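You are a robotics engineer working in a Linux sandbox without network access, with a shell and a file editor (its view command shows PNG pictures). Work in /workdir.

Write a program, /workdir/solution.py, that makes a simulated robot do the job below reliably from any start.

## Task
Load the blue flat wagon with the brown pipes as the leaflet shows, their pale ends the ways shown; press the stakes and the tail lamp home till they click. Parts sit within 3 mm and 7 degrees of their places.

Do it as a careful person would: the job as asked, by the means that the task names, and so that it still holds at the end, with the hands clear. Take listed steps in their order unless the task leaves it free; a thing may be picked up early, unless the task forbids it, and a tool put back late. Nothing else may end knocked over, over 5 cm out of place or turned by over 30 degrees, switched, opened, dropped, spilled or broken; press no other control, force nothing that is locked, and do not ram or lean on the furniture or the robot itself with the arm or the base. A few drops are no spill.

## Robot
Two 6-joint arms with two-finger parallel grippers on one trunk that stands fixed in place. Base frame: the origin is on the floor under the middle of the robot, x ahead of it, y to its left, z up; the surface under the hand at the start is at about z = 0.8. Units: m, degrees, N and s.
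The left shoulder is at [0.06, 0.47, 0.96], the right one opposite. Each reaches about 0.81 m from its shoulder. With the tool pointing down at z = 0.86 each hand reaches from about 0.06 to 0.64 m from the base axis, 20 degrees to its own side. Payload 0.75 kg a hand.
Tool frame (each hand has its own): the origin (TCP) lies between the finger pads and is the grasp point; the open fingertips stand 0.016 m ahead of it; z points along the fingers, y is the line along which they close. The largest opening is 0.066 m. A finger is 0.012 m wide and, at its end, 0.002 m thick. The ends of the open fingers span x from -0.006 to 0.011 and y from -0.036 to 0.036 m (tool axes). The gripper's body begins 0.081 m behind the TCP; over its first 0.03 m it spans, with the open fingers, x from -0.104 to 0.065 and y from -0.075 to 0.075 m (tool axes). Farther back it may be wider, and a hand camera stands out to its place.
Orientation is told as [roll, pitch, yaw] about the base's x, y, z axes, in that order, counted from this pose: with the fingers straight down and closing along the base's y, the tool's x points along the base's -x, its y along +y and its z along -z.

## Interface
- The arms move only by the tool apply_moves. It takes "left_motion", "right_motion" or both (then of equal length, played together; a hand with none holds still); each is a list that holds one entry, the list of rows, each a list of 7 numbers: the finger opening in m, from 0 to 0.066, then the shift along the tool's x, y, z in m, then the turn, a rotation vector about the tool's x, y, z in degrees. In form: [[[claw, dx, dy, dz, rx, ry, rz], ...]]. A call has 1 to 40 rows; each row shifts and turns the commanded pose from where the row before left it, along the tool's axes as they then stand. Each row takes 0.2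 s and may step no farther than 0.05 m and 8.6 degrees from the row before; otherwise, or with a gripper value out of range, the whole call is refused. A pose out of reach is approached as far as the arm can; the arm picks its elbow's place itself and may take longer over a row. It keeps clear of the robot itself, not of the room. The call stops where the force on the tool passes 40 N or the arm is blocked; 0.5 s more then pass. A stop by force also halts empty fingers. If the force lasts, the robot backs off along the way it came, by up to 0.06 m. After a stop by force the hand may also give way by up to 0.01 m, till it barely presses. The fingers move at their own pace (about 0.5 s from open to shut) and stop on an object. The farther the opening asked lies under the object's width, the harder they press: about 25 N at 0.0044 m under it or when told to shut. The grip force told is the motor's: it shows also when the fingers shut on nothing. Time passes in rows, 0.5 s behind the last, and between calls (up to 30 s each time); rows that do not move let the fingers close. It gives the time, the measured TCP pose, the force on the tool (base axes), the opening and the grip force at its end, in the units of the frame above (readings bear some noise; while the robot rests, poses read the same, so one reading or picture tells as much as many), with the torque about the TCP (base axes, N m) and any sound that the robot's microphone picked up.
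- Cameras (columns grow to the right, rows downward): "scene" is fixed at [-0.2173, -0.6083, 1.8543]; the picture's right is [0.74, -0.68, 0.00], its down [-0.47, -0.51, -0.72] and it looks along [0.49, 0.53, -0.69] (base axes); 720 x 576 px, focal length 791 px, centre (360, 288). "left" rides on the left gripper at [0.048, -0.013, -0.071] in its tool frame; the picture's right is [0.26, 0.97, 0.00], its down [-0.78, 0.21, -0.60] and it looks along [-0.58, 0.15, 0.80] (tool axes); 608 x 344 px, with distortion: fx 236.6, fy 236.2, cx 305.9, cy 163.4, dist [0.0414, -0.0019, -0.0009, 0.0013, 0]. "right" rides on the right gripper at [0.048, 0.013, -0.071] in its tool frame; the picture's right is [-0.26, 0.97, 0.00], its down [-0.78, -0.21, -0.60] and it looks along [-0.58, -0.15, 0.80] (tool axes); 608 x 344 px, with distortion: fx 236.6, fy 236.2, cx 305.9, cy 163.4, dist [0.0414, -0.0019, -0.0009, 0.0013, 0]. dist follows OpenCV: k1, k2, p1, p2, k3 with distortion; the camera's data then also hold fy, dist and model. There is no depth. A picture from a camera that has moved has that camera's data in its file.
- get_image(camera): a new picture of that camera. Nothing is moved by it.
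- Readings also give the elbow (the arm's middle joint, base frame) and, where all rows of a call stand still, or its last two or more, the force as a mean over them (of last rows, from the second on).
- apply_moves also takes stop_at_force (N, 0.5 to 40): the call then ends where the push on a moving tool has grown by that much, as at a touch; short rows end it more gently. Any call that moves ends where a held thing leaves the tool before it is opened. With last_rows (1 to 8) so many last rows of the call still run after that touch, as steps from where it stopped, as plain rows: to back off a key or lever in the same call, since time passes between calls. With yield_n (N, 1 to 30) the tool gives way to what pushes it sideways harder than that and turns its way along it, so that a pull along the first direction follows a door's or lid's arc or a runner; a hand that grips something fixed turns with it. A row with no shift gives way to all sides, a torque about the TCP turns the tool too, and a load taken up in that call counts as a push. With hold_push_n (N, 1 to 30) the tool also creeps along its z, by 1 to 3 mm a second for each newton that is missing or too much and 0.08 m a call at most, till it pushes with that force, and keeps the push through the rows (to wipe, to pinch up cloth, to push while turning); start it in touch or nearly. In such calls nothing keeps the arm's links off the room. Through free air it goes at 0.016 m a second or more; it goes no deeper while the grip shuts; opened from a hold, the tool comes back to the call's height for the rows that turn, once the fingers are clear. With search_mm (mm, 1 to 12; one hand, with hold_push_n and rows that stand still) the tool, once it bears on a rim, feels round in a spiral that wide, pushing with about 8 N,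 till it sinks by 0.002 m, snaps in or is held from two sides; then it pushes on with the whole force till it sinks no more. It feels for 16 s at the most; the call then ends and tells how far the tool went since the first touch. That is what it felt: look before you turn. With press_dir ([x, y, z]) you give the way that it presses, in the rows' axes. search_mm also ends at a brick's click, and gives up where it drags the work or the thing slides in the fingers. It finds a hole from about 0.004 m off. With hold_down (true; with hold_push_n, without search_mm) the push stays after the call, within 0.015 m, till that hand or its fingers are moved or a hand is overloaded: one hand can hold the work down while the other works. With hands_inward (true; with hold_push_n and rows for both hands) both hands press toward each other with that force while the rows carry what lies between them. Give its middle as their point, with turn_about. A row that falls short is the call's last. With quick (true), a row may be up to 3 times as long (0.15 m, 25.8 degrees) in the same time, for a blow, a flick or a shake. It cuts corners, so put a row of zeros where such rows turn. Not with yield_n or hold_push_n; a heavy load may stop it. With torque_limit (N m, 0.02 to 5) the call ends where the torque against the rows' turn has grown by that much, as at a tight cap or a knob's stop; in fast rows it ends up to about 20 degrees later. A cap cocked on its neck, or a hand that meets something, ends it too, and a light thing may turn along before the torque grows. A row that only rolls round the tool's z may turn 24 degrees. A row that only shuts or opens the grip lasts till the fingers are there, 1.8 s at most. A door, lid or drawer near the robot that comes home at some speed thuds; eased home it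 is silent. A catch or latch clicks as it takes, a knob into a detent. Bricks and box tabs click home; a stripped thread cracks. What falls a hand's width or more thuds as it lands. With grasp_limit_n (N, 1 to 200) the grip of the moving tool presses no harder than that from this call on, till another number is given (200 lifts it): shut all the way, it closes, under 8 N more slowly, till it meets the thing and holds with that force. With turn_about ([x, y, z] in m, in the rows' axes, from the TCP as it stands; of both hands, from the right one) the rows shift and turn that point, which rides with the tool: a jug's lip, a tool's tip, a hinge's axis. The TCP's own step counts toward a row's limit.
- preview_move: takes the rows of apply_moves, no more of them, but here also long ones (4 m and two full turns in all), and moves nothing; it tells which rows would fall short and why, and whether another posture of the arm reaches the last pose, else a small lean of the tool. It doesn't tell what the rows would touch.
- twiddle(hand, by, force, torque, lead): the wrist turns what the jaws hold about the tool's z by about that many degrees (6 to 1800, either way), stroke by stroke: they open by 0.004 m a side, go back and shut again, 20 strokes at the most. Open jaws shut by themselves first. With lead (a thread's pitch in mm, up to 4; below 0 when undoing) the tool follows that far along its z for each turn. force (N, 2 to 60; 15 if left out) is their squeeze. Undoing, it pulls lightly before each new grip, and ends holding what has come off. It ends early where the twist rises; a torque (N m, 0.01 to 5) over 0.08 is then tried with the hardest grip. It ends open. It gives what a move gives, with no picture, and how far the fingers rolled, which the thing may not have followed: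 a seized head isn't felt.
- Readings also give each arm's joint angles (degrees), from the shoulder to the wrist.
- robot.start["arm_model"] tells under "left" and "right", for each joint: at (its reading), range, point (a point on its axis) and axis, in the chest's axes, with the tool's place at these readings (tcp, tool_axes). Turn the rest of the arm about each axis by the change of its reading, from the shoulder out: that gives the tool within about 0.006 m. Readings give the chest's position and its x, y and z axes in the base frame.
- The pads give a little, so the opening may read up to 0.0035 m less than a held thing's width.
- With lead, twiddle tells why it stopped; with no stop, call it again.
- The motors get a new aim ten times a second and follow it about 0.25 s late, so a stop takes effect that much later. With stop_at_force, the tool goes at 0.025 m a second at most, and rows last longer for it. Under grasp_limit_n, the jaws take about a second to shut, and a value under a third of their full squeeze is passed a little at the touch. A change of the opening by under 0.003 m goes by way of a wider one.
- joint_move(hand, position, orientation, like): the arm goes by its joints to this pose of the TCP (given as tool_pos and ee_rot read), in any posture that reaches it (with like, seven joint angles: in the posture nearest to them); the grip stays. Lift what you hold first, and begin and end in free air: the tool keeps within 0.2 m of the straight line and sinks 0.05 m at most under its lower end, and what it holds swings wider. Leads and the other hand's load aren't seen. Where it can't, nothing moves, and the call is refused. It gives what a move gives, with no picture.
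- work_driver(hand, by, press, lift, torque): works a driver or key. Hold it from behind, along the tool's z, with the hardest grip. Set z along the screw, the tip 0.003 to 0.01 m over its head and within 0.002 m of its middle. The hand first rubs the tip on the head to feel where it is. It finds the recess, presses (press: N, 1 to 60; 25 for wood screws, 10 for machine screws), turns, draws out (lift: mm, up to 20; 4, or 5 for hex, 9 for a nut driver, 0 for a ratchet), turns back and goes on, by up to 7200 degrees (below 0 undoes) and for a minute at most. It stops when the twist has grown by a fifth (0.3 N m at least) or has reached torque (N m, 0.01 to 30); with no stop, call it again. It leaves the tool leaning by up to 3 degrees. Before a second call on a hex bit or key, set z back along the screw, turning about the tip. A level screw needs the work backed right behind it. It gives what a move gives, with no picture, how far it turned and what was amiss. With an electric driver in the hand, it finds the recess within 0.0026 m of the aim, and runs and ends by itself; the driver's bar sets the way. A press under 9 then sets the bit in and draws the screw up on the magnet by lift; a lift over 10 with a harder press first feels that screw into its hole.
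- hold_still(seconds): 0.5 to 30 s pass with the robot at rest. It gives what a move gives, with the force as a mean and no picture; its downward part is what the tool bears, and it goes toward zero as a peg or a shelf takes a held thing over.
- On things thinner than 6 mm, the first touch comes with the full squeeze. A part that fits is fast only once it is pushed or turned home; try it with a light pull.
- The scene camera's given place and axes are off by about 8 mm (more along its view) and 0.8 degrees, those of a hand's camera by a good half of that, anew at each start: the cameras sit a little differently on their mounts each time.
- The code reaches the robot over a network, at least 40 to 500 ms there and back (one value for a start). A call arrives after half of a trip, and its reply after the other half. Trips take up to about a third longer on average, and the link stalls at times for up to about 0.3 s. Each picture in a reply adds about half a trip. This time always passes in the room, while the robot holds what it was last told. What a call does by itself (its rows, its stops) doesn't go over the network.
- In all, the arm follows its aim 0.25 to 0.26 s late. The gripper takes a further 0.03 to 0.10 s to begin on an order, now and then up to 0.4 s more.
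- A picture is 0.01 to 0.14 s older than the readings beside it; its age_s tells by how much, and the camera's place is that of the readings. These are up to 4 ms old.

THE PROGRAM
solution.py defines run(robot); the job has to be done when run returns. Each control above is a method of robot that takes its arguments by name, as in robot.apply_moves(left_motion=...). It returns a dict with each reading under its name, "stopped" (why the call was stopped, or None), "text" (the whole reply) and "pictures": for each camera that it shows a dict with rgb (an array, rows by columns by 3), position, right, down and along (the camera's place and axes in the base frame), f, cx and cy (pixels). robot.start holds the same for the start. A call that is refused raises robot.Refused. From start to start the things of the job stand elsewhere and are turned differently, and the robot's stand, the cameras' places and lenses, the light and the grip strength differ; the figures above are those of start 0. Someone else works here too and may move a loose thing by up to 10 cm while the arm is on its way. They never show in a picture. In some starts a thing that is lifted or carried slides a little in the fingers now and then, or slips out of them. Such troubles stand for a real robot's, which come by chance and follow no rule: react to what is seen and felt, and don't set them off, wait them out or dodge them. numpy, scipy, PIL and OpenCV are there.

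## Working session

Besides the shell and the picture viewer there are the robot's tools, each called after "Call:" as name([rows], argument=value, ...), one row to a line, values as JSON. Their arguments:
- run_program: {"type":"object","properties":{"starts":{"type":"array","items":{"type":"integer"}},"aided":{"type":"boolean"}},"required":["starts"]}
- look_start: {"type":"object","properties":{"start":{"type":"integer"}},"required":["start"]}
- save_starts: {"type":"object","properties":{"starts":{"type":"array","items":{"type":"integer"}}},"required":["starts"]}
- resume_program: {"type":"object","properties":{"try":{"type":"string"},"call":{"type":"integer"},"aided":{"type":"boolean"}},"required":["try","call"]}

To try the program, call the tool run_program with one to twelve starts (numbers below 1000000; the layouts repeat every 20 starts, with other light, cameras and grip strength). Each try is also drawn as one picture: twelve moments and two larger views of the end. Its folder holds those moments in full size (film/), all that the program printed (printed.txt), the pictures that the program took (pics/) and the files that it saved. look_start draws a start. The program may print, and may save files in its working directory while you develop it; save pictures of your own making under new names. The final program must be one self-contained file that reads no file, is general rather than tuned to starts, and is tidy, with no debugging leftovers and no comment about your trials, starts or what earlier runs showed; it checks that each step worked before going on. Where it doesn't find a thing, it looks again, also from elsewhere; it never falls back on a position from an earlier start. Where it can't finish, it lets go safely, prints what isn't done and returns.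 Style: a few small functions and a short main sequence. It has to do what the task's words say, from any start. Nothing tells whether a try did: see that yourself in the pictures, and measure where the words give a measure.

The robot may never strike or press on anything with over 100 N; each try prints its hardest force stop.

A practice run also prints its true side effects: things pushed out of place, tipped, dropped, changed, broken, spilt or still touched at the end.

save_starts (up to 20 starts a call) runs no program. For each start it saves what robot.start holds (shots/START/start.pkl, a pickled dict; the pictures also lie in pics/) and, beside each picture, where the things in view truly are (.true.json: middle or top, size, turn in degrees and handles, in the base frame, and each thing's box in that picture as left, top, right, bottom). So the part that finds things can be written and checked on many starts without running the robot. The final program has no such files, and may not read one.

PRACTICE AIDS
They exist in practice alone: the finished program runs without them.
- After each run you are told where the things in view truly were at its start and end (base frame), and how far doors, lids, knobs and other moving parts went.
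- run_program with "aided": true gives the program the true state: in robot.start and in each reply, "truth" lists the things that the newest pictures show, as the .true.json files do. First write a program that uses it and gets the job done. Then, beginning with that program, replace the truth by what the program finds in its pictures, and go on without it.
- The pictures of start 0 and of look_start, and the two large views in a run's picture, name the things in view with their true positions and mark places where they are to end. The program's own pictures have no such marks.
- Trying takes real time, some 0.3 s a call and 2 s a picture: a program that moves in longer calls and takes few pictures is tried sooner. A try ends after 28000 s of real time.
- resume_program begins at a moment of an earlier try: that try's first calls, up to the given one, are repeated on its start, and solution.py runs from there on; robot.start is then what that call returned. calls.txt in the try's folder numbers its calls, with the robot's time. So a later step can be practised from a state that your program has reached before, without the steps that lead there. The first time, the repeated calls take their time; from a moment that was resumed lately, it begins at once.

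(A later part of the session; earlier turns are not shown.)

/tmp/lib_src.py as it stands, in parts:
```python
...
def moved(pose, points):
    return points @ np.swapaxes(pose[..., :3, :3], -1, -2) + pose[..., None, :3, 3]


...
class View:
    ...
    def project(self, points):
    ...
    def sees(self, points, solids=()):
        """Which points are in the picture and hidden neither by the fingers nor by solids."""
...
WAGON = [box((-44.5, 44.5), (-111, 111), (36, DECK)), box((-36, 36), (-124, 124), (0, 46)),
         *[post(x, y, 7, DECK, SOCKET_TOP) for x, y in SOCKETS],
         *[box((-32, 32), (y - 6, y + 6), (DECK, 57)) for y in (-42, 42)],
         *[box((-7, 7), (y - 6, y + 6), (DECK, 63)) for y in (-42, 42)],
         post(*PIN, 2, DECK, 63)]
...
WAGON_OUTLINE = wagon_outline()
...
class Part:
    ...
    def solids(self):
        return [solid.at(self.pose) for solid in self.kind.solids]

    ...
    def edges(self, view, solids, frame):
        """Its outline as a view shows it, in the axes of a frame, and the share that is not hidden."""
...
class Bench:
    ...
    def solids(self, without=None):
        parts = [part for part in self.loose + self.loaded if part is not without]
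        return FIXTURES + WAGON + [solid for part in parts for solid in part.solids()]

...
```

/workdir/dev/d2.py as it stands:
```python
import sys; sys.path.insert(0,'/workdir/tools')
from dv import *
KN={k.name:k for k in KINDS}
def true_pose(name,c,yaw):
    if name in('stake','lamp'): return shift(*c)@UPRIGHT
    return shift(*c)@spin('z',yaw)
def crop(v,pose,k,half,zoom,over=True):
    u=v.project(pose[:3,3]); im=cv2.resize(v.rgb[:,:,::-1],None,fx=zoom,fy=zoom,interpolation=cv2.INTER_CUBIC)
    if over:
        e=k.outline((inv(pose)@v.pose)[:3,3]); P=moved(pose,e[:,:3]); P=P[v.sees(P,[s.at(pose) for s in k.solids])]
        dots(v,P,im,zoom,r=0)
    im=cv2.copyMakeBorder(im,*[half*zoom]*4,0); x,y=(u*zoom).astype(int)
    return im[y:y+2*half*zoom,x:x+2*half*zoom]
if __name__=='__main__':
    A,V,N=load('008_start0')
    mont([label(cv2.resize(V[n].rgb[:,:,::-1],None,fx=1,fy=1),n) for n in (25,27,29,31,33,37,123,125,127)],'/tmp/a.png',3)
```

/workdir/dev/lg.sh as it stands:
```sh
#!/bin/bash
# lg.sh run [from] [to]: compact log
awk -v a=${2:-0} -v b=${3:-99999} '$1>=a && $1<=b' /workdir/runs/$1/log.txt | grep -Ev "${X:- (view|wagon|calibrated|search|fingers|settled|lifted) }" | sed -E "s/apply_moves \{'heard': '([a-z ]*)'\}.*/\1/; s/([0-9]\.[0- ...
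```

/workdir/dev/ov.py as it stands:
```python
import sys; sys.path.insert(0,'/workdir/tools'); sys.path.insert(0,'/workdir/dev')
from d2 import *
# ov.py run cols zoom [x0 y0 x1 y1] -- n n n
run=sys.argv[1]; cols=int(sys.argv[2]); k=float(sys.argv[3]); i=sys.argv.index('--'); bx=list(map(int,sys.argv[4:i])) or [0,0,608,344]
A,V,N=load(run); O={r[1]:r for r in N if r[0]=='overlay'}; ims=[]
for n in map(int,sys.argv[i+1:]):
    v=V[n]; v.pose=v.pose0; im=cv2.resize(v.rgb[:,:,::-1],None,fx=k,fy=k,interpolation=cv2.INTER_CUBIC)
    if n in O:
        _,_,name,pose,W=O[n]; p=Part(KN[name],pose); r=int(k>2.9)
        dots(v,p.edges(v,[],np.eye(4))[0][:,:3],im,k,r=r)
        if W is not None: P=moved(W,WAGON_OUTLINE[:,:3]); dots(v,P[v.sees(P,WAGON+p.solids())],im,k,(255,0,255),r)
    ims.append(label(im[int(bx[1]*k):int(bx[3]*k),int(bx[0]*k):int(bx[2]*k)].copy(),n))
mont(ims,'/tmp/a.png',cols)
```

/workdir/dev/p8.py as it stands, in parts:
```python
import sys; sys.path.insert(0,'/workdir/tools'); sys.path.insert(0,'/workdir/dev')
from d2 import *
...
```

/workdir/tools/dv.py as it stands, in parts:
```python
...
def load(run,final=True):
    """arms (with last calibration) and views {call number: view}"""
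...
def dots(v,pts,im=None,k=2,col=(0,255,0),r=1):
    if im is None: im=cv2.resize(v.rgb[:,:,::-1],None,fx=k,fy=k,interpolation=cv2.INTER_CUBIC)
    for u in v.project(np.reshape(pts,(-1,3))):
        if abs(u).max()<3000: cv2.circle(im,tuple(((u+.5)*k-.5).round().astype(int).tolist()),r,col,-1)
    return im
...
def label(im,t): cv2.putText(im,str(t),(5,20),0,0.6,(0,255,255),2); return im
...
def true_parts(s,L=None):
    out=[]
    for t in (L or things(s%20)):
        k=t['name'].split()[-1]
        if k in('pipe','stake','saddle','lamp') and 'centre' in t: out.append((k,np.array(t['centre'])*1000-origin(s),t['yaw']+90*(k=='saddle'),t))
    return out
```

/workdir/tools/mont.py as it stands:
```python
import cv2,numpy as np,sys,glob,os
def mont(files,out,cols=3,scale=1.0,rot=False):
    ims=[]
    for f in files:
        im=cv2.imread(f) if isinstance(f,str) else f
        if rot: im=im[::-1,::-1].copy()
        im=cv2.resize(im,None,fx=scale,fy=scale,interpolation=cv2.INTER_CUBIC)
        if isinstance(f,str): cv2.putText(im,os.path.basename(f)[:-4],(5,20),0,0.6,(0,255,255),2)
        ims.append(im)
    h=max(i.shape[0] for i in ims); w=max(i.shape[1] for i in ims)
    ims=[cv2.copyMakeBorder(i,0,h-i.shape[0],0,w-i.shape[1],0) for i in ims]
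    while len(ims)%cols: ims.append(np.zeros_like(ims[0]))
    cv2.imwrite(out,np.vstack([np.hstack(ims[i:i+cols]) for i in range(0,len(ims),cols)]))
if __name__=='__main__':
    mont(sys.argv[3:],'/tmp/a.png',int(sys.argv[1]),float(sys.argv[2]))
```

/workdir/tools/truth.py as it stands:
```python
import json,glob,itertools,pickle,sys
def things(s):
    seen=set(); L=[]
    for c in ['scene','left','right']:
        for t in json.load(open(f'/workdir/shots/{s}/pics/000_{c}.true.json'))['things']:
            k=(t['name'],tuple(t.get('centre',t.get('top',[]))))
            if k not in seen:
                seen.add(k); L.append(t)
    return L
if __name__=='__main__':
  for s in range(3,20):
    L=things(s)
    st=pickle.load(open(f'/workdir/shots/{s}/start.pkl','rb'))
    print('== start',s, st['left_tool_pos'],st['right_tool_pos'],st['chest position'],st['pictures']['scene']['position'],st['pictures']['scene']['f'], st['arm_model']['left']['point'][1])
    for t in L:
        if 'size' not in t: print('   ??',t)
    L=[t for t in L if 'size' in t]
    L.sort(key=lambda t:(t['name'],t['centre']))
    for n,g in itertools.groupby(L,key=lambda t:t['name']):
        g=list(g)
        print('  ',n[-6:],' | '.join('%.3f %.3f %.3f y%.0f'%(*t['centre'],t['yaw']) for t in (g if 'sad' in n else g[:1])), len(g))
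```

Call:
run_program(starts=[20,21,26,30], aided=true)

```text
start 20: the program ran to its end; ended at 248 s after 95 calls; force stops 0; side effects: pw stake4 is still touched; picture: runs/014_start20/film.png
truly, at the start (base frame, m): brown pipe middle [0.33, -0.13, 0.83], turned -90.0 degrees; brown pipe middle [0.377, -0.13, 0.83], turned -90.0 degrees; wooden saddle middle [0.568, 0.113, 0.82], turned 28.0 degrees; wooden saddle middle [0.349, 0.04, 0.82], turned -85.0 degrees; brown pipe middle [0.424, -0.13, 0.83], turned -90.0 degrees; brown pipe middle [0.471, -0.13, 0.83], turned -90.0 degrees; wooden saddle middle [0.544, 0.012, 0.82], turned 2.0 degrees; wooden saddle middle [0.396, -0.017, 0.82], turned 89.0 degrees; brown pipe middle [0.518, -0.13, 0.83], turned -90.0 degrees; brown pipe middle [0.565, -0.13, 0.83], turned -90.0 degrees; yellow stake middle [0.35, 0.325, 0.854], turned -90.0 degrees; yellow stake middle [0.35, 0.279, 0.854], turned -90.0 degrees; yellow stake middle [0.35, 0.233, 0.854], turned -90.0 degrees; yellow stake middle [0.35, 0.187, 0.854], turned -90.0 degrees; red tail lamp middle [0.361, 0.438, 0.826], turned 168.0 degrees; blue flat wagon middle [0.492, 0.096, 0.855], turned -90.0 degrees
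truly, at the end (base frame, m): brown pipe middle [0.33, -0.13, 0.83], turned -90.0 degrees; brown pipe middle [0.377, -0.13, 0.83], turned -90.0 degrees; wooden saddle middle [0.57, 0.114, 0.82], turned 23.0 degrees; wooden saddle middle [0.349, 0.04, 0.82], turned -85.0 degrees; brown pipe middle [0.424, -0.13, 0.83], turned -90.0 degrees; brown pipe middle [0.471, -0.13, 0.83], turned -90.0 degrees; wooden saddle middle [0.544, 0.012, 0.82], turned 2.0 degrees; wooden saddle middle [0.396, -0.017, 0.82], turned 89.0 degrees; brown pipe middle [0.518, -0.13, 0.83], turned -90.0 degrees; brown pipe middle [0.565, -0.13, 0.83], turned -90.0 degrees; yellow stake middle [0.35, 0.325, 0.854], turned -90.0 degrees; yellow stake middle [0.35, 0.279, 0.854], turned -90.0 degrees; yellow stake middle [0.35, 0.233, 0.854], turned -90.0 degrees; yellow stake middle [0.493, 0.15, 0.926], turned -157.0 degrees; red tail lamp middle [0.361, 0.438, 0.826], turned 168.0 degrees; blue flat wagon middle [0.492, 0.097, 0.855], turned -90.0 degrees
truly, parts that move: blue flat wagon first wheelset turns from 0 (shut) to 360 (open) degrees: -0 at the start, -0.5 to -0 on the way, -0.5 at the end; signal arm turns from 0 (shut) to 45 (open) degrees: -0 at the start, -0 to -0 on the way, -0 at the end; blue flat wagon second wheelset turns from 0 (shut) to 360 (open) degrees: 0 at the start, 0 to 0 on the way, 0 at the end

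start 21: the program ran to its end; ended at 235 s after 94 calls; force stops 0; side effects: pw stake3 is still touched; picture: runs/014_start21/film.png
truly, at the start (base frame, m): brown pipe middle [0.33, -0.13, 0.83], turned -90.0 degrees; brown pipe middle [0.377, -0.13, 0.83], turned -90.0 degrees; wooden saddle middle [0.403, 0.135, 0.82], turned -76.0 degrees; wooden saddle middle [0.331, 0.097, 0.82], turned 176.0 degrees; brown pipe middle [0.424, -0.13, 0.83], turned -90.0 degrees; brown pipe middle [0.471, -0.13, 0.83], turned -90.0 degrees; wooden saddle middle [0.364, 0.032, 0.82], turned -90.0 degrees; wooden saddle middle [0.578, 0.051, 0.82], turned 154.0 degrees; brown pipe middle [0.518, -0.13, 0.83], turned -90.0 degrees; brown pipe middle [0.565, -0.13, 0.83], turned -90.0 degrees; yellow stake middle [0.35, 0.325, 0.854], turned -90.0 degrees; yellow stake middle [0.35, 0.279, 0.854], turned -90.0 degrees; yellow stake middle [0.35, 0.233, 0.854], turned -90.0 degrees; yellow stake middle [0.35, 0.187, 0.854], turned -90.0 degrees; red tail lamp middle [0.332, 0.457, 0.826], turned 41.0 degrees; pipe loading board middle [0.447, 0.22, 0.831], turned -90.0 degrees
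truly, at the end (base frame, m): brown pipe middle [0.33, -0.13, 0.83], turned -90.0 degrees; brown pipe middle [0.377, -0.13, 0.83], turned -90.0 degrees; wooden saddle middle [0.403, 0.135, 0.82], turned -76.0 degrees; wooden saddle middle [0.331, 0.097, 0.82], turned 176.0 degrees; brown pipe middle [0.424, -0.13, 0.83], turned -90.0 degrees; brown pipe middle [0.471, -0.13, 0.83], turned -90.0 degrees; wooden saddle middle [0.364, 0.032, 0.82], turned -90.0 degrees; wooden saddle middle [0.525, 0.049, 0.898], turned 167.0 degrees; brown pipe middle [0.518, -0.13, 0.83], turned -90.0 degrees; brown pipe middle [0.565, -0.13, 0.83], turned -90.0 degrees; yellow stake middle [0.537, 0.093, 0.929], turned -89.0 degrees; yellow stake middle [0.35, 0.187, 0.854], turned -90.0 degrees; blue flat wagon middle [0.492, 0.096, 0.855], turned -90.0 degrees; green locomotive middle [0.694, 0.131, 0.871], turned -90.0 degrees; green locomotive second wheelset middle [0.694, 0.088, 0.823], turned to -0.0 degrees (shut 0.0, open 360.0); pipe loading board middle [0.447, 0.22, 0.831], turned -90.0 degrees
truly, parts that move: blue flat wagon first wheelset turns from 0 (shut) to 360 (open) degrees: -0 at the start, -0 to -0 on the way, 0 at the end; signal arm turns from 0 (shut) to 45 (open) degrees: -0 at the start, -0 to -0 on the way, -0 at the end; signal lever turns from 0 (shut) to 45 (open) degrees: -0 at the start, -0 to -0 on the way, -0 at the end; green locomotive coupling loop turns from 0 (shut) to 50 (open) degrees: -0 at the start, -0 to -0 on the way, -0 at the end; green locomotive second wheelset turns from 0 (shut) to 360 (open) degrees: -0 at the start, -0 to -0 on the way, -0 at the end

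start 26: the program ran to its end; ended at 177 s after 67 calls; force stops 0; side effects: none; picture: runs/014_start26/film.png
truly, at the start (base frame, m): brown pipe middle [0.33, -0.13, 0.83], turned -90.0 degrees; brown pipe middle [0.377, -0.13, 0.83], turned -90.0 degrees; wooden saddle middle [0.366, 0.115, 0.82], turned 81.0 degrees; wooden saddle middle [0.364, 0.08, 0.82], turned -90.0 degrees; brown pipe middle [0.424, -0.13, 0.83], turned -90.0 degrees; brown pipe middle [0.471, -0.13, 0.83], turned -90.0 degrees; wooden saddle middle [0.565, 0.018, 0.82], turned 36.0 degrees; wooden saddle middle [0.349, 0.018, 0.82], turned -100.0 degrees; brown pipe middle [0.518, -0.13, 0.83], turned -90.0 degrees; brown pipe middle [0.565, -0.13, 0.83], turned -90.0 degrees; yellow stake middle [0.35, 0.325, 0.854], turned -90.0 degrees; yellow stake middle [0.35, 0.279, 0.854], turned -90.0 degrees; yellow stake middle [0.35, 0.233, 0.854], turned -90.0 degrees; yellow stake middle [0.35, 0.187, 0.854], turned -90.0 degrees; red tail lamp middle [0.35, 0.38, 0.826], turned -90.0 degrees; pipe loading board middle [0.447, 0.22, 0.831], turned -90.0 degrees
truly, at the end (base frame, m): brown pipe middle [0.33, -0.13, 0.83], turned -90.0 degrees; brown pipe middle [0.377, -0.13, 0.83], turned -90.0 degrees; wooden saddle middle [0.366, 0.115, 0.82], turned 81.0 degrees; wooden saddle middle [0.364, 0.08, 0.82], turned -90.0 degrees; brown pipe middle [0.424, -0.13, 0.83], turned -90.0 degrees; brown pipe middle [0.471, -0.13, 0.83], turned -90.0 degrees; wooden saddle middle [0.565, 0.018, 0.82], turned 36.0 degrees; wooden saddle middle [0.349, 0.018, 0.82], turned -100.0 degrees; brown pipe middle [0.518, -0.13, 0.83], turned -90.0 degrees; brown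 pipe middle [0.565, -0.13, 0.83], turned -90.0 degrees; yellow stake middle [0.35, 0.325, 0.854], turned -90.0 degrees; yellow stake middle [0.35, 0.279, 0.854], turned -90.0 degrees; yellow stake middle [0.35, 0.233, 0.854], turned -90.0 degrees; yellow stake middle [0.345, 0.191, 0.854], turned -146.0 degrees; red tail lamp middle [0.35, 0.38, 0.826], turned -90.0 degrees; pipe loading board middle [0.447, 0.22, 0.831], turned -90.0 degrees
truly, parts that move: signal lever turns from 0 (shut) to 45 (open) degrees: -0 at the start, -0 to -0 on the way, -0 at the end
the fingers did not get the stake

start 30: the program ran to its end; ended at 247 s after 98 calls; force stops 0; side effects: pw stake3 is still touched; picture: runs/014_start30/film.png
truly, at the start (base frame, m): brown pipe middle [0.28, -0.13, 0.83], turned -90.0 degrees; brown pipe middle [0.327, -0.13, 0.83], turned -90.0 degrees; wooden saddle middle [0.519, 0.091, 0.82], turned -16.0 degrees; wooden saddle middle [0.303, 0.118, 0.82], turned -156.0 degrees; brown pipe middle [0.374, -0.13, 0.83], turned -90.0 degrees; brown pipe middle [0.421, -0.13, 0.83], turned -90.0 degrees; wooden saddle middle [0.314, 0.032, 0.82], turned -90.0 degrees; wooden saddle middle [0.314, -0.016, 0.82], turned -90.0 degrees; brown pipe middle [0.468, -0.13, 0.83], turned -90.0 degrees; brown pipe middle [0.515, -0.13, 0.83], turned -90.0 degrees; yellow stake middle [0.3, 0.325, 0.854], turned -90.0 degrees; yellow stake middle [0.3, 0.279, 0.854], turned -90.0 degrees; yellow stake middle [0.3, 0.233, 0.854], turned -90.0 degrees; yellow stake middle [0.3, 0.187, 0.854], turned -90.0 degrees; red tail lamp middle [0.35, 0.125, 0.826], turned -48.0 degrees; blue flat wagon middle [0.442, 0.096, 0.855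], turned -90.0 degrees
truly, at the end (base frame, m): brown pipe middle [0.28, -0.13, 0.83], turned -90.0 degrees; brown pipe middle [0.327, -0.13, 0.83], turned -90.0 degrees; wooden saddle middle [0.457, 0.09, 0.898], turned -19.0 degrees; wooden saddle middle [0.303, 0.118, 0.82], turned -156.0 degrees; brown pipe middle [0.374, -0.13, 0.83], turned -90.0 degrees; brown pipe middle [0.421, -0.13, 0.83], turned -90.0 degrees; wooden saddle middle [0.314, 0.032, 0.82], turned -90.0 degrees; wooden saddle middle [0.314, -0.016, 0.82], turned -90.0 degrees; brown pipe middle [0.468, -0.13, 0.83], turned -90.0 degrees; brown pipe middle [0.515, -0.13, 0.83], turned -90.0 degrees; yellow stake middle [0.3, 0.325, 0.854], turned -90.0 degrees; yellow stake middle [0.3, 0.279, 0.854], turned -90.0 degrees; yellow stake middle [0.472, 0.135, 0.932], turned -30.0 degrees; yellow stake middle [0.3, 0.187, 0.854], turned -90.0 degrees; red tail lamp middle [0.35, 0.125, 0.826], turned -48.0 degrees; blue flat wagon middle [0.442, 0.096, 0.855], turned -90.0 degrees
truly, parts that move: blue flat wagon first wheelset turns from 0 (shut) to 360 (open) degrees: -0 at the start, -0 to -0 on the way, 0 at the end; blue flat wagon second wheelset turns from 0 (shut) to 360 (open) degrees: 0 at the start, 0 to 0 on the way, 0 at the end; signal lever turns from 0 (shut) to 45 (open) degrees: -0 at the start, -0 to -0 on the way, -0 at the end
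```

```bash
cd /workdir && for r in 20 21 26 30; do echo "== $r"; X=" (view|wagon|calibrated|search|fingers|settled|lifted|found|local) " dev/lg.sh 014_start$r 50 140 | head -34; done; python dev/ov.py 014_start20 3 1.6 130 20 430 250 -- $(grep -E " (ring|SNAP) " runs/014_start20/log.txt | awk '{print ($3=="ring")?$4:$5}' | head -9)
```

```text
== 20
57 HOOK left 6.66 [76.34 18.59 6.26] [-.47 .88 0] [28 0 -0] [.67 0 -.74]
60 before stake [.22 .67 -.04] .64 1
65 gripped 6.6 [.09 .6 -.37] [4.2 -5.3 1]
67 hover 1.92 [45.64 48.55 52.34 -41.39 79.74 -88.1]
68 inhand [.83 -.38 .51] .57 .33 10.98 slid [5.44 -3.63 15.51] .73 19.49
68 ring 68 [76.28 18.47 6.26] [-.47 .88 0] .76 .02
69 lower [17] [1.89 2.02 18.6] [-6.7 5.9 -1.8]
70 inhand [.1 .6 1.04] .61 .44 16.39 slid [1.1 -1.23 1.56] .57 17.73
70 ring 70 [78.49 19.49 6.27] [-.43 .9 0] .25 .02
71 lower [14 1] [1.81 2.79 2.3] [3.5 -2.1 6.2]
72 lower [-1] [2.23 2.55 2.22] [1.3 .2 4.2]
73 SNAP in 73 6.6
76 SNAP sunk 76 6.6
79 SNAP tipped 79 6.6
82 SNAP up20 82 6.6
85 SNAP held15 85 6.6
88 SNAP up75 88 6.6
91 SNAP over 91 6.6
94 SNAP held15 94 6.6
== 21
56 HOOK left 2.07 [86.16 -43.98 6.14] [.44 .9 0] [0 0 -0] [-.47 0 -.88]
59 before stake [2.89 -1.08 -1.11] .71 1
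64 gripped 6.7 [.31 .15 .51] [-3.2 2 .9]
66 hover 1.21 [39.43 51.86 44.58 -14.07 58 33.09]
67 inhand [2.3 -1.56 1.72] .55 .91 27.91 slid [4.88 7.75 -5.27] .6 31.44
67 ring 67 [85.77 -43.77 6.12] [.42 .91 0] .61 .36
68 lower [17] [-.64 -.1 15.25] [6.8 -6.3 -1.3]
69 inhand [2.15 -1.5 1.63] .57 .91 30.19 slid [2.97 -2.11 .52] .58 30.57
69 ring 69 [85.7 -43.68 6.05] [.43 .9 0] .52 .34
70 lower [14 1] [-.73 .1 1.23] [.2 -1 1.9]
71 lower [-1] [-.33 -.44 1.72] [-6.1 5.2 .9]
72 SNAP in 72 6.7
75 SNAP sunk 75 6.7
78 SNAP tipped 78 6.7
81 SNAP up20 81 6.7
84 SNAP held15 84 6.7
87 SNAP up75 87 6.7
90 SNAP over 90 6.7
93 SNAP held15 93 6.7
== 26
57 HOOK right 4.78 [72.67 -76.63 6.6] [.58 -.81 -0] [6.32 0 5.69] [-.67 0 -.74]
59 before stake [-2.16 -5.14 -.33] .58 1
67 gripped 0 [-.16 -.27 -1.31] [3.4 8.5 -.8]
== 30
55 HOOK left 1.21 [76.83 -3.65 6.19] [.28 .96 -0] [0 0 -0] [-.36 0 -.93]
58 before stake [-1.19 -.69 -.27] .61 1
65 gripped 6.5 [-.88 -.29 .59] [.9 -.8 -.4]
67 hover .77 [43.6 47.65 50.39 -20.83 76.89 83.11]
68 inhand [.07 1.56 -1.64] .64 .71 28.03 slid [.66 1.14 -2.47] .64 28.16
68 ring 68 [76.99 -4.42 6.18] [.27 .96 -0] .55 .42
69 lower [17] [-.76 .71 13.99] [-2.7 2.1 .5]
70 inhand [.55 1.43 -.25] .6 .72 25.41 slid [-.44 2.01 -1.9] .61 26.22
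70 ring 70 [77.2 -4.56 6.12] [.27 .96 -0] .51 .37
71 lower [14 1] [1.7 -1.62 8.03] [2 -2.9 9.7]
72 lower [17] [1.04 -.41 18.93] [.3 -.5 -2.5]
73 inhand [-.08 1.83 -1.87] .63 .71 27.24 slid [-.25 2 -1.77] .63 27.42
73 ring 73 [77.25 -5.22 6.1] [.29 .96 0] .59 .42
74 lower [14 1] [2.01 -.69 .81] [.5 .3 .9]
75 lower [-1] [1.21 -.77 -.98] [6.8 -5.8 -1]
76 SNAP in 76 6.5
79 SNAP sunk 79 6.5
82 SNAP tipped 82 6.5
85 SNAP up20 85 6.5
88 SNAP held15 88 6.5
91 SNAP up75 91 6.5
94 SNAP over 94 6.5
97 SNAP held15 97 6.5
```

View /tmp/a.png

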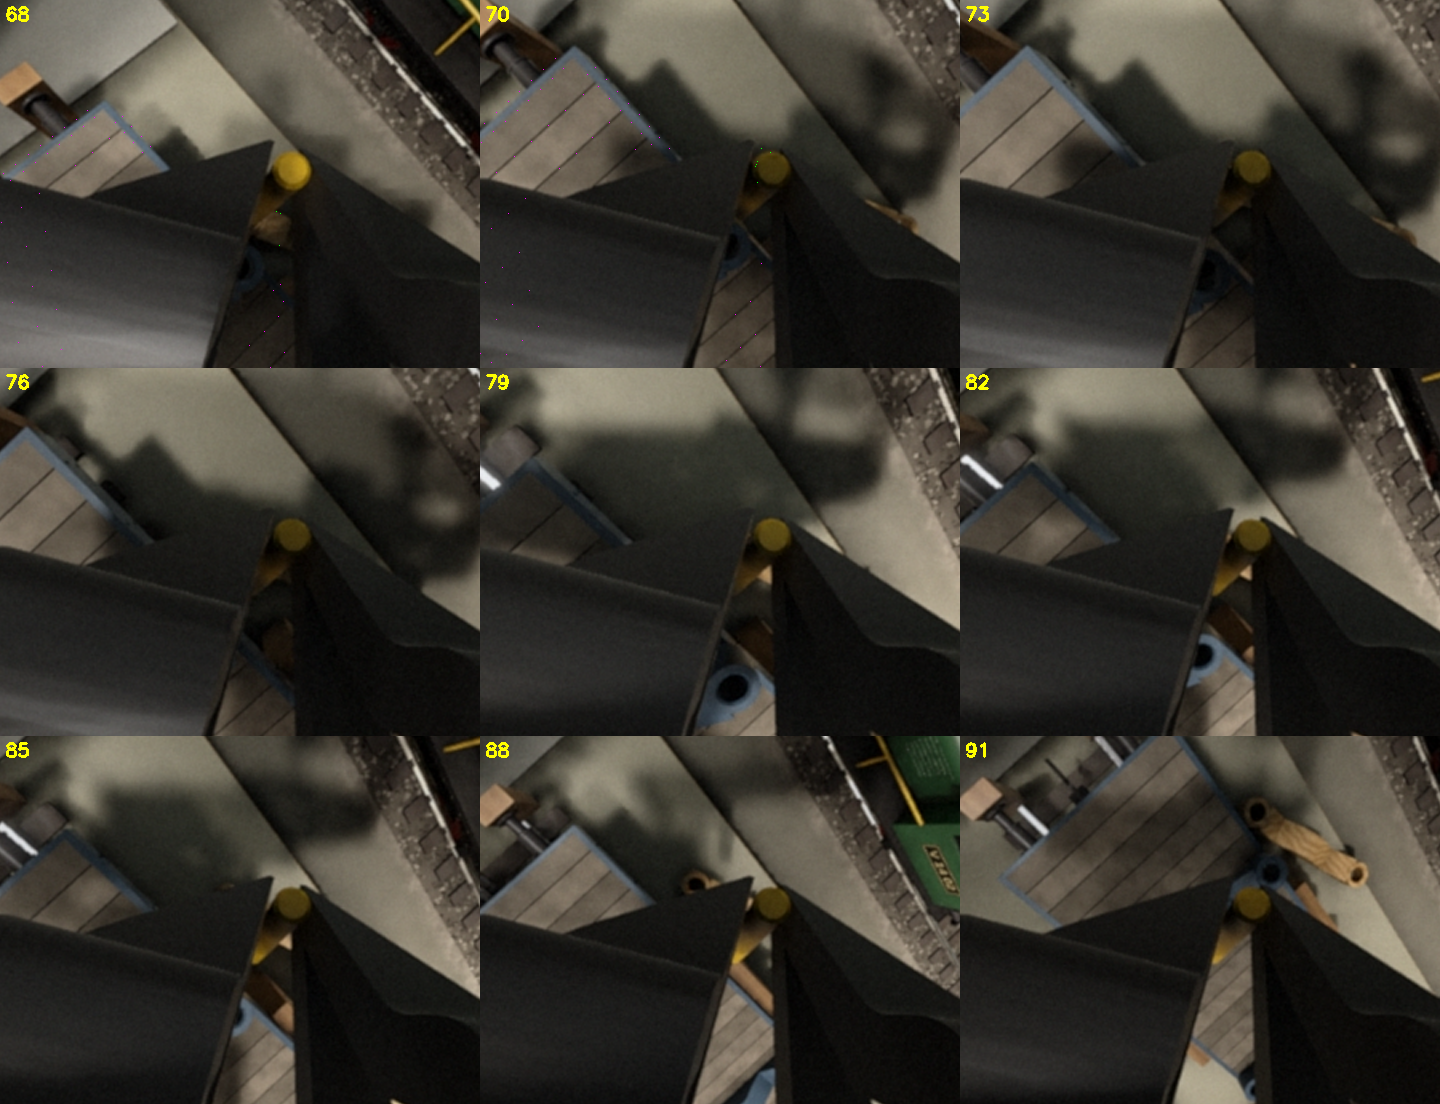

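```bash
cd /workdir && python - <<'E'
import sys; sys.path.insert(0,'/workdir/tools')
from dv import *
for s in (21,30):
    A,V,N=load('014_start%d'%s)
    for r in N:
        if r[0]=='SNAP':
            L=true_parts(s,V[r[2]].truth)
            print(r[1],[(k[:2],c.round().tolist(),y) for k,c,y,t in L if k in('saddle','stake') and (c[0]>0 or c[2]>60)])
print([t for k,c,y,t in L if k=='saddle'][0])
E
python dev/ov.py 014_start21 3 1.6 130 0 430 230 -- 67 69 72 78 81 84 87 90 93
```

```text
in [('sa', [85.0, -45.0, 6.0], 245.0), ('st', [102.0, -11.0, 42.0], -89.0)]
sunk [('sa', [85.0, -46.0, 6.0], 245.0), ('st', [103.0, -11.0, 42.0], -90.0)]
tipped [('sa', [89.0, -45.0, 10.0], 249.0), ('st', [107.0, -2.0, 39.0], -89.0)]
up20 [('sa', [91.0, -44.0, 30.0], 249.0), ('st', [108.0, -1.0, 59.0], -89.0)]
held15 [('sa', [93.0, -46.0, 36.0], 251.0), ('st', [109.0, -2.0, 66.0], -89.0)]
up75 [('sa', [88.0, -50.0, 87.0], 251.0), ('st', [105.0, -7.0, 116.0], -89.0)]
over [('sa', [32.0, -46.0, 83.0], 254.0), ('st', [47.0, -2.0, 113.0], -89.0)]
held15 [('sa', [33.0, -47.0, 84.0], 257.0), ('st', [45.0, -3.0, 115.0], -89.0)]
in [('sa', [77.0, -6.0, 6.0], 71.0), ('st', [89.0, 30.0, 42.0], -30.0)]
sunk [('sa', [77.0, -7.0, 6.0], 72.0), ('st', [88.0, 30.0, 41.0], -30.0)]
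tipped [('sa', [77.0, -6.0, 9.0], 71.0), ('st', [92.0, 40.0, 42.0], -29.0)]
up20 [('sa', [77.0, -5.0, 29.0], 72.0), ('st', [92.0, 40.0, 63.0], -29.0)]
held15 [('sa', [78.0, -7.0, 35.0], 72.0), ('st', [93.0, 38.0, 69.0], -29.0)]
up75 [('sa', [76.0, -7.0, 83.0], 71.0), ('st', [91.0, 39.0, 117.0], -29.0)]
over [('sa', [16.0, -6.0, 83.0], 71.0), ('st', [31.0, 39.0, 116.0], -30.0)]
held15 [('sa', [15.0, -6.0, 84.0], 71.0), ('st', [30.0, 39.0, 118.0], -30.0)]
{'name': 'wooden saddle', 'centre': [0.457, 0.09, 0.898], 'size': [0.014, 0.09, 0.012], 'yaw': -19.0, 'tilt': 3, 'foot_top_z': [0.89, 0.907]}
```

View /tmp/a.png

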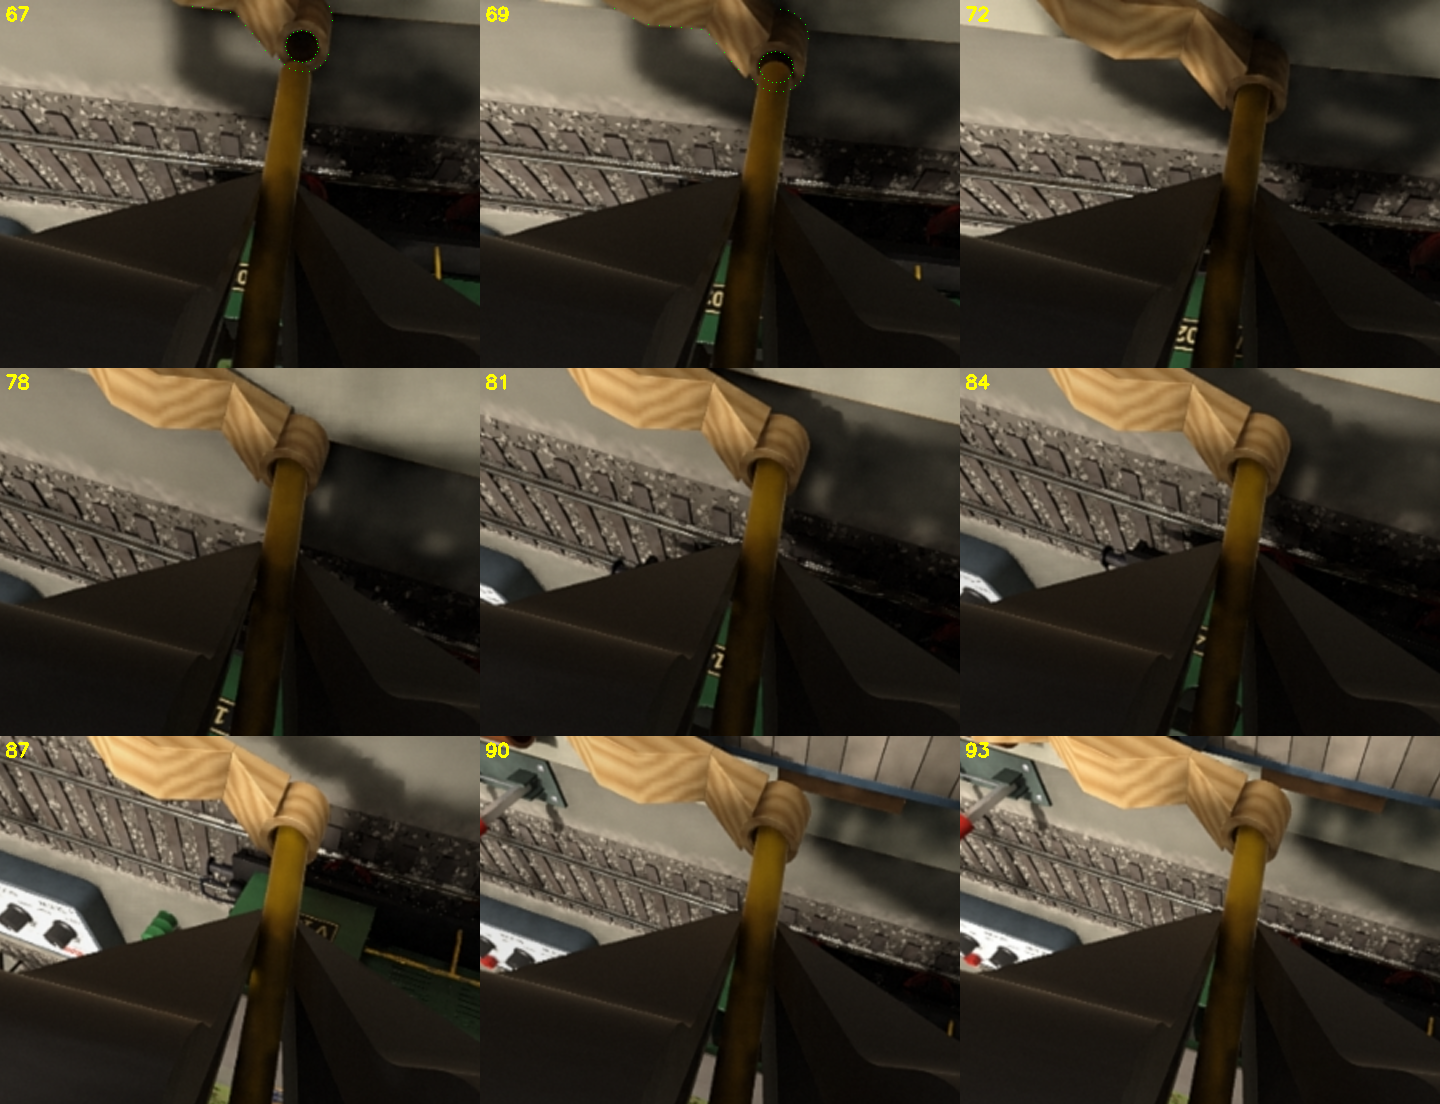

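```bash
cd /workdir && cat > dev/ov2.py <<'E'
import sys; sys.path.insert(0,'/workdir/tools'); sys.path.insert(0,'/workdir/dev')
from d2 import *
# ov2.py cols zoom half run:n ...   crops round the overlaid part
cols=int(sys.argv[1]); k=float(sys.argv[2]); h=int(sys.argv[3]); ims=[]; C={}
for a in sys.argv[4:]:
    run,n=a.split(':'); n=int(n); run=run.replace('s','_start')
    if run not in C: C[run]=load(run)
    A,V,N=C[run]; O={r[1]:r for r in N if r[0]=='overlay'}
    v=V[n]; v.pose=v.pose0; im=cv2.resize(v.rgb[:,:,::-1],None,fx=k,fy=k,interpolation=cv2.INTER_CUBIC); c=np.array([304,172])
    if n in O:
        _,_,name,pose,W=O[n]; p=Part(KN[name],pose); r=int(k>2.9)
        dots(v,p.edges(v,[],np.eye(4))[0][:,:3],im,k,r=r); c=v.project(pose[:3,3])
        if W is not None: P=moved(W,WAGON_OUTLINE[:,:3]); dots(v,P[v.sees(P,WAGON+p.solids())],im,k,(255,0,255),r)
    hy=min(h*3//4,172); x,y=int(np.clip(c[0],h,608-h)),int(np.clip(c[1],hy,344-hy))
    ims.append(label(im[int((y-hy)*k):int((y-hy)*k)+int(2*hy*k),int((x-h)*k):int((x-h)*k)+int(2*h*k)].copy(),a))
mont(ims,'/tmp/a.png',cols)
E
python dev/ov2.py 3 3 75 013s31:270 013s21:84 013s21:351 013s32:129 013s20:135 013s20:177 013s20:217 013s29:281 013s20:59; for r in 20 21 22 23 26 29 31 32 33; do grep "before saddle" runs/013_start$r/log.txt | awk '{printf "%s/%s ", $(NF-1), $NF}'; echo; done
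```

```text
0.52/0.65 0.54/1.00 0.50/0.85 0.11/1.00 0.32/1.00 0.33/1.00 0.32/1.00 0.33/1.00 0.33/1.00 0.33/1.00 0.33/1.00 0.33/1.00 0.33/1.00 0.33/1.00 0.34/1.00 0.33/1.00 0.71/0.92 0.72/0.82 
0.58/0.52 0.35/0.48 0.34/0.48 0.70/0.88 0.73/0.85 0.10/1.00 0.71/0.91 
0.72/0.92 0.71/0.85 0.66/0.93 0.69/0.89 
0.68/0.83 0.68/0.88 0.69/0.96 0.68/0.95 0.72/0.93 
0.65/0.58 0.67/0.95 0.64/0.99 0.68/0.98 0.69/0.88 0.68/0.79 
0.52/1.00 0.74/0.52 0.52/0.93 0.72/0.93 0.01/0.93 0.70/0.88 0.72/0.93 0.72/0.93 
0.51/0.96 0.02/0.87 0.68/0.92 0.51/1.00 0.65/0.92 
0.46/0.58 0.42/0.91 0.07/0.52 0.70/0.93 0.72/0.93 0.74/0.93 0.72/1.00 
0.72/0.95 0.57/1.00 0.67/0.98 0.63/1.00 0.66/1.00 
```

View /tmp/a.png

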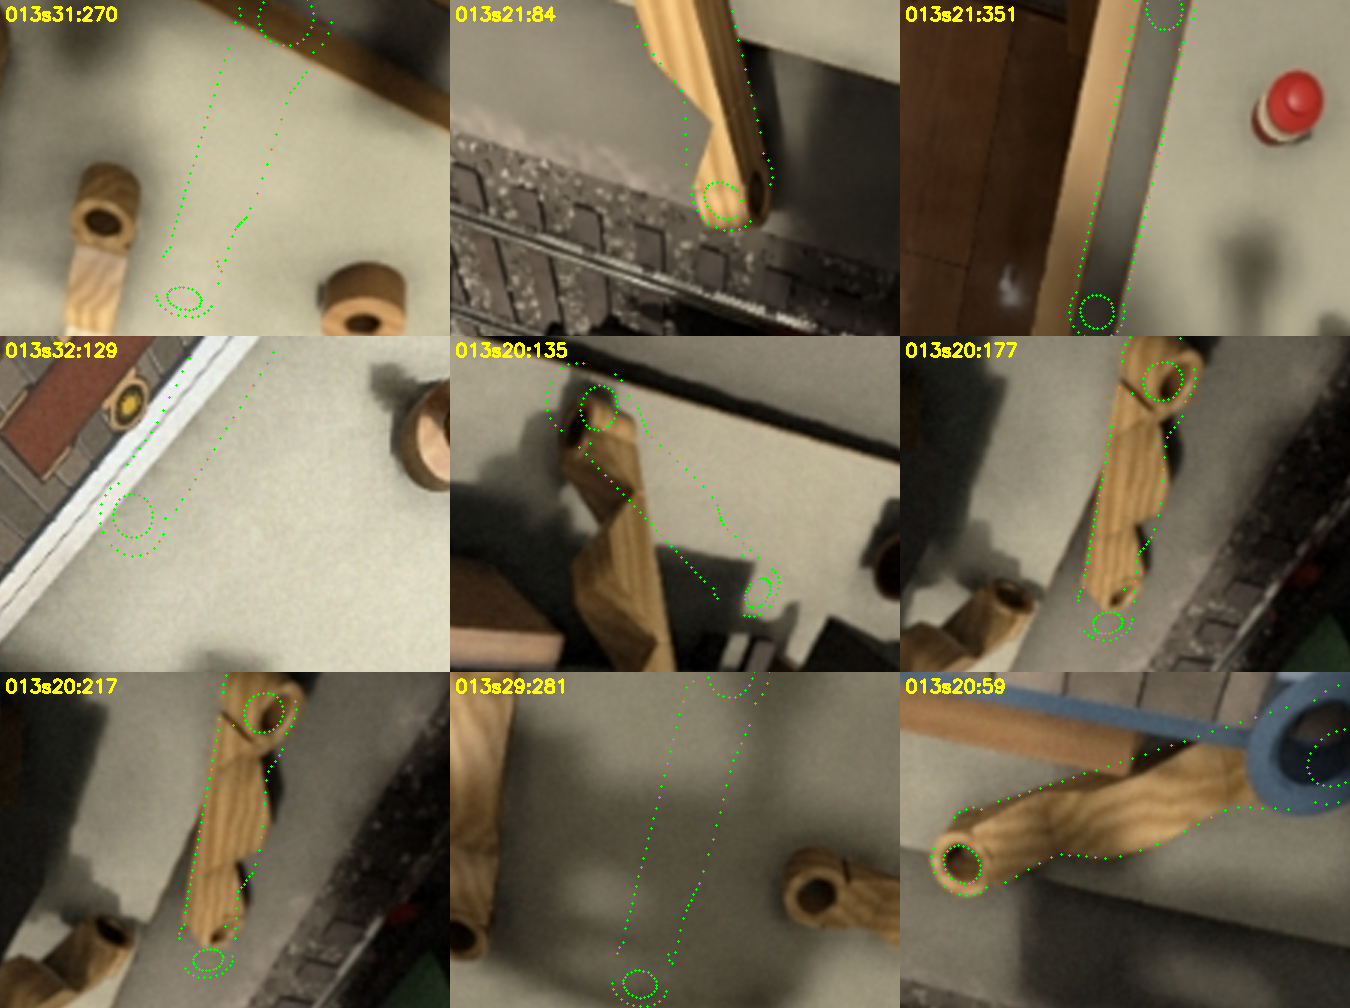

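```bash
cd /workdir && X=" (view|wagon|calibrated|search|fingers|settled|lifted|found) " W=130 dev/lg.sh 013_start31 150 260 | tail -42;  X=" (view|wagon|calibrated|search|fingers|settled|lifted|found|local) " W=130 dev/lg.sh 013_start29 425 500 | head -50
```

```text
187 lower [14] [1.49 -.58 14.46] [1.4 -1.1 .7]
188 inhand [-.7 -2.33 -.79] .62 .46 16.08 slid [-3.59 -2.71 .54] .63 16.85
188 local [.13 .16 .1 .05 .03 -.35] 62.34 .65
189 lower [11 -1] [1.78 -.31 1.49] [-1.4 -2 7.6]
196 local [.05 .03 .38 -.12 -.04 -.48] 279.55 .56
196 inspect pipe [-.24 .79 -.58] [-.04 0 .08] .75 .68
196 plan pipe left 6.34 True [-14 0 3.46] [-115.11 -225.3 16.24] [-19 0 67.6] [-0 1 -0]
200 before pipe [.24 -.27 -.04] .68 .78
208 gripped 21.1 [.06 -.75 .89] [1.8 -2 -.2]
211 inhand [-.64 -1.03 .48] .53 .49 13.27 slid [.41 -2.08 .4] .54 13.82
211 local [-.04 -.15 -.14 -.11 -0 -.3] 129.3 .59
212 lower [14] [.06 .58 13.45] [1.3 -.8 .7]
213 inhand [-.43 -.79 .29] .29 .36 1.45 slid [5.93 -5.21 -.37] .33 2.5
213 local [.25 .58 .4 .18 -.12 -.41] 112.8 .56
214 lower [11 -1] [.49 -.51 .7] [-.9 -.3 2.3]
221 local [.19 -.23 .08 -.09 -.11 -.41] 291.37 .56
221 inspect pipe [-.52 -3.83 2.04] [-.86 .02 1.17] .61 .63
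221 plan pipe left 3.58 True [-1.37 0 3.76] [-19.52 -3.83 69.64] [-19 0 67.6] [-0 1 -0]
224 before pipe [.3 -.01 -.01] .54 .6
229 gripped 21.1 [1.49 -.63 .09] [-1.8 1.7 .6]
232 inhand [.72 .56 1.72] .47 .47 9.94 slid [3.78 -.73 1.06] .49 10.13
232 local [-.16 -.74 -.23 -.06 -.08 -.24] 86.78 .61
233 lower [14] [1.24 -.24 14.53] [.1 -.4 1.4]
234 inhand [1.09 .72 1.9] .28 .33 .81 slid [-2.4 -8.96 9.75] .34 3.78
234 local [.36 -.51 -.08 -.13 -.25 -.35] 85.22 .67
235 lower [11 -1] [1.12 .05 1.83] [-.7 -.1 4.1]
242 local [.19 -.64 -.1 -.14 -.08 -.38] 269.41 .6
242 inspect pipe [.62 .47 .64] [-.2 0 0] .64 .52
242 plan saddle left 7.65 True [-4.6 0 4.6] [-128.04 -111.06 6.22] [0 -42 84.1] [-0 1 -0]
245 before saddle [-.77 .25 -.18] .51 .96
250 gripped 13 [.04 .62 -0] [2.2 -3.5 -.3]
253 inhand [-1.62 1.07 -2.42] .18 .51 -4.49 slid [-5.77 -4.18 -12.33] .23 -1.07
253 local [.95 -.38 -.1 .06 -.36 -.49] 112.92 .61
254 lower [58.9] [.43 .46 66.1] [1.5 -2.3 -.5]
255 inhand [-3.34 2.61 -4.11] .23 .51 -1.02 slid [-3.67 2.87 -4.75] .25 -.32
255 local [.73 -.53 .05 .06 -.32 -.49] 118.93 .6
256 lower [55.9 43.9] [3.08 .21 50.91] [5.5 -5.3 1.1]
257 lower [58.9] [.96 -.47 67.84] [-6 7.5 -1.7]
258 inhand [-2.35 1.52 -3.11] .19 .51 -4.07 slid [-5.04 -2.45 -10.13] .26 .69
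258 local [.63 .21 .06 .01 -.4 -.49] 119.39 .6
259 lower [55.9 43.9] [1.49 -.43 46.07] [7.4 -6.7 .6]
260 lower [3 -1.5] [2.55 -.44 1.98] [-2 .2 2.8]
425 inhand [-.37 -1.38 .79] .57 .8 33.71 slid [0 -2.45 1.48] .58 34.68
426 lower [29.3 17.3] [.59 .67 19.98] [2.1 -.3 1.6]
427 lower [3 -1.5] [.63 -.32 1.71] [.6 -2.1 4.2]
434 inspect saddle [-1.38 .72 -2.06] [-.08 -.31 -2.94] .41 .68
434 plan pipe right 3.84 True [12 0 -0] [25.78 -225.43 16.99] [19 0 120.8] [0 1 0]
435 route 2 .22
438 before pipe [-.09 3.75 .88] .59 .81
443 gripped 21.2 [.34 .39 -.38] [2.6 1.5 -1]
446 inhand [-.29 -.41 -.53] .23 .65 -1.37 slid [3.35 -8.25 4.02] .32 4.51
447 lower [14] [-2.19 2.11 15.97] [-.7 .5 2.2]
448 inhand [.35 .49 .06] .25 .65 .02 slid [-3.38 -4.46 13.08] .31 3.42
449 lower [11 -1] [-1.35 5.49 15.23] [-1.3 2 11.3]
450 lower [14] [-2.45 2.77 15.28] [-3.4 -4.3 .8]
451 inhand [.36 .49 .92] .22 .65 -1.64 slid [-6.55 5.36 1.88] .29 3.04
452 lower [11 -1] [-1.64 6.14 15.46] [-1.2 2.4 9.5]
453 lower [14] [-.68 .61 17.25] [-4.5 -4.6 -2]
454 inhand [.87 1.36 1.42] .24 .63 -.64 slid [5.75 -4.44 4.55] .31 3.75
455 lower [11 -1] [-1.01 5.21 13.96] [-1.4 1.8 9.5]
456 lower [14] [-1.49 .16 18.5] [-2.4 -1.8 -2.7]
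457 inhand [.84 1.27 1.08] .23 .63 -1.1 slid [-5.79 4.45 9.79] .27 1.32
458 lower [11 -1] [-1.41 5.57 14.08] [1.2 1.9 11.3]
459 lower [14] [-1.81 2.25 14.66] [-6.7 -7.3 -.2]
460 inhand [.73 1.12 2] .22 .62 -1.81 slid [-5.77 6.2 2.54] .29 2.54
461 lower [11 -1] [.03 3.87 14.1] [-2.2 -2.2 7.9]
462 lower [14] [.63 1.03 16.39] [-3.7 -4 0]
463 inhand [1.16 1.83 5.3] .25 .6 -.09 slid [-4.74 9.15 4.15] .33 4.99
464 lower [11 -1] [-1.2 4.33 12.53] [-3.5 -.2 7.1]
465 lower [14] [-1.4 2.45 15.71] [-5 -4 -2.5]
466 inhand [-.24 -.87 .66] .32 .65 4.25 slid [-5.51 -4.35 11.61] .33 4.01
467 lower [11 -1] [.11 4 12.88] [-2.6 .2 8]
468 lower [14] [-.49 1.31 14.7] [-1.3 -.6 -2.8]
469 inhand [-.2 -1.19 -.08] .23 .67 -1.09 slid [-5.04 -4.11 12.02] .31 3.2
470 lower [11 -1] [-.71 4.76 12.8] [-1 -.7 7.4]
471 lower [14] [-.22 .99 13.86] [.2 .2 -2.2]
472 inhand [-.36 -1.32 .34] .28 .67 2.29 slid [-6.12 -4.55 11.52] .34 4.63
473 lower [11 -1] [.36 4.55 13.22] [-1.1 1.3 10.5]
474 lower [14] [.08 -.24 15.12] [-1.4 .3 -2.8]
475 inhand [-.14 -1.08 .23] .28 .68 1.89 slid [.13 -1.53 .18] .29 3.01
476 lower [11 -1] [-.46 3.96 12.74] [-1.5 0 7.5]
477 lower [14] [-.19 .58 14.23] [-1.1 -.3 -3.3]
478 inhand [.16 -.68 .76] .29 .63 2.76 slid [-4.78 -5.24 11.39] .32 3.51
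479 lower [11 -1] [-.99 5.08 12.55] [-2.9 .1 8.9]
480 lower [14] [-1.6 2.1 13.77] [-.9 .4 -2.2]
481 inhand [.43 -.82 .8] .27 .67 1.3 slid [-.56 -1.85 8.51] .29 2.43
482 lower [11 -1] [.02 5.37 10.93] [-.4 .5 9]
483 lower [14] [.27 -.82 14.1] [-1.6 -1.4 -2.9]
484 inhand [.42 .24 .38] .25 .66 .1 slid [-4.44 -4.95 11.8] .32 3.66
485 lower [11 -1] [-.98 6.57 11.35] [-.6 .5 7.3]
486 lower [14] [-.33 1.97 12.17] [.3 0 -2.2]
487 inhand [-.14 -.87 1.31] .3 .64 3.11 slid [1.23 -1.8 1.18] .29 2.78
```

```bash
cd /workdir && python dev/ov2.py 3 2 115 013s31:188 013s31:211 013s31:213 013s31:253 013s31:258 013s29:446 013s29:438 013s29:434 013s29:487
```

```text
Traceback (most recent call last):
  File "/workdir/dev/ov2.py", line 9, in <module>
    v=V[n]; v.pose=v.pose0; im=cv2.resize(v.rgb[:,:,::-1],None,fx=k,fy=k,interpolation=cv2.INTER_CUBIC); c=np.array([304,172])
      ~^^^
KeyError: 434
```

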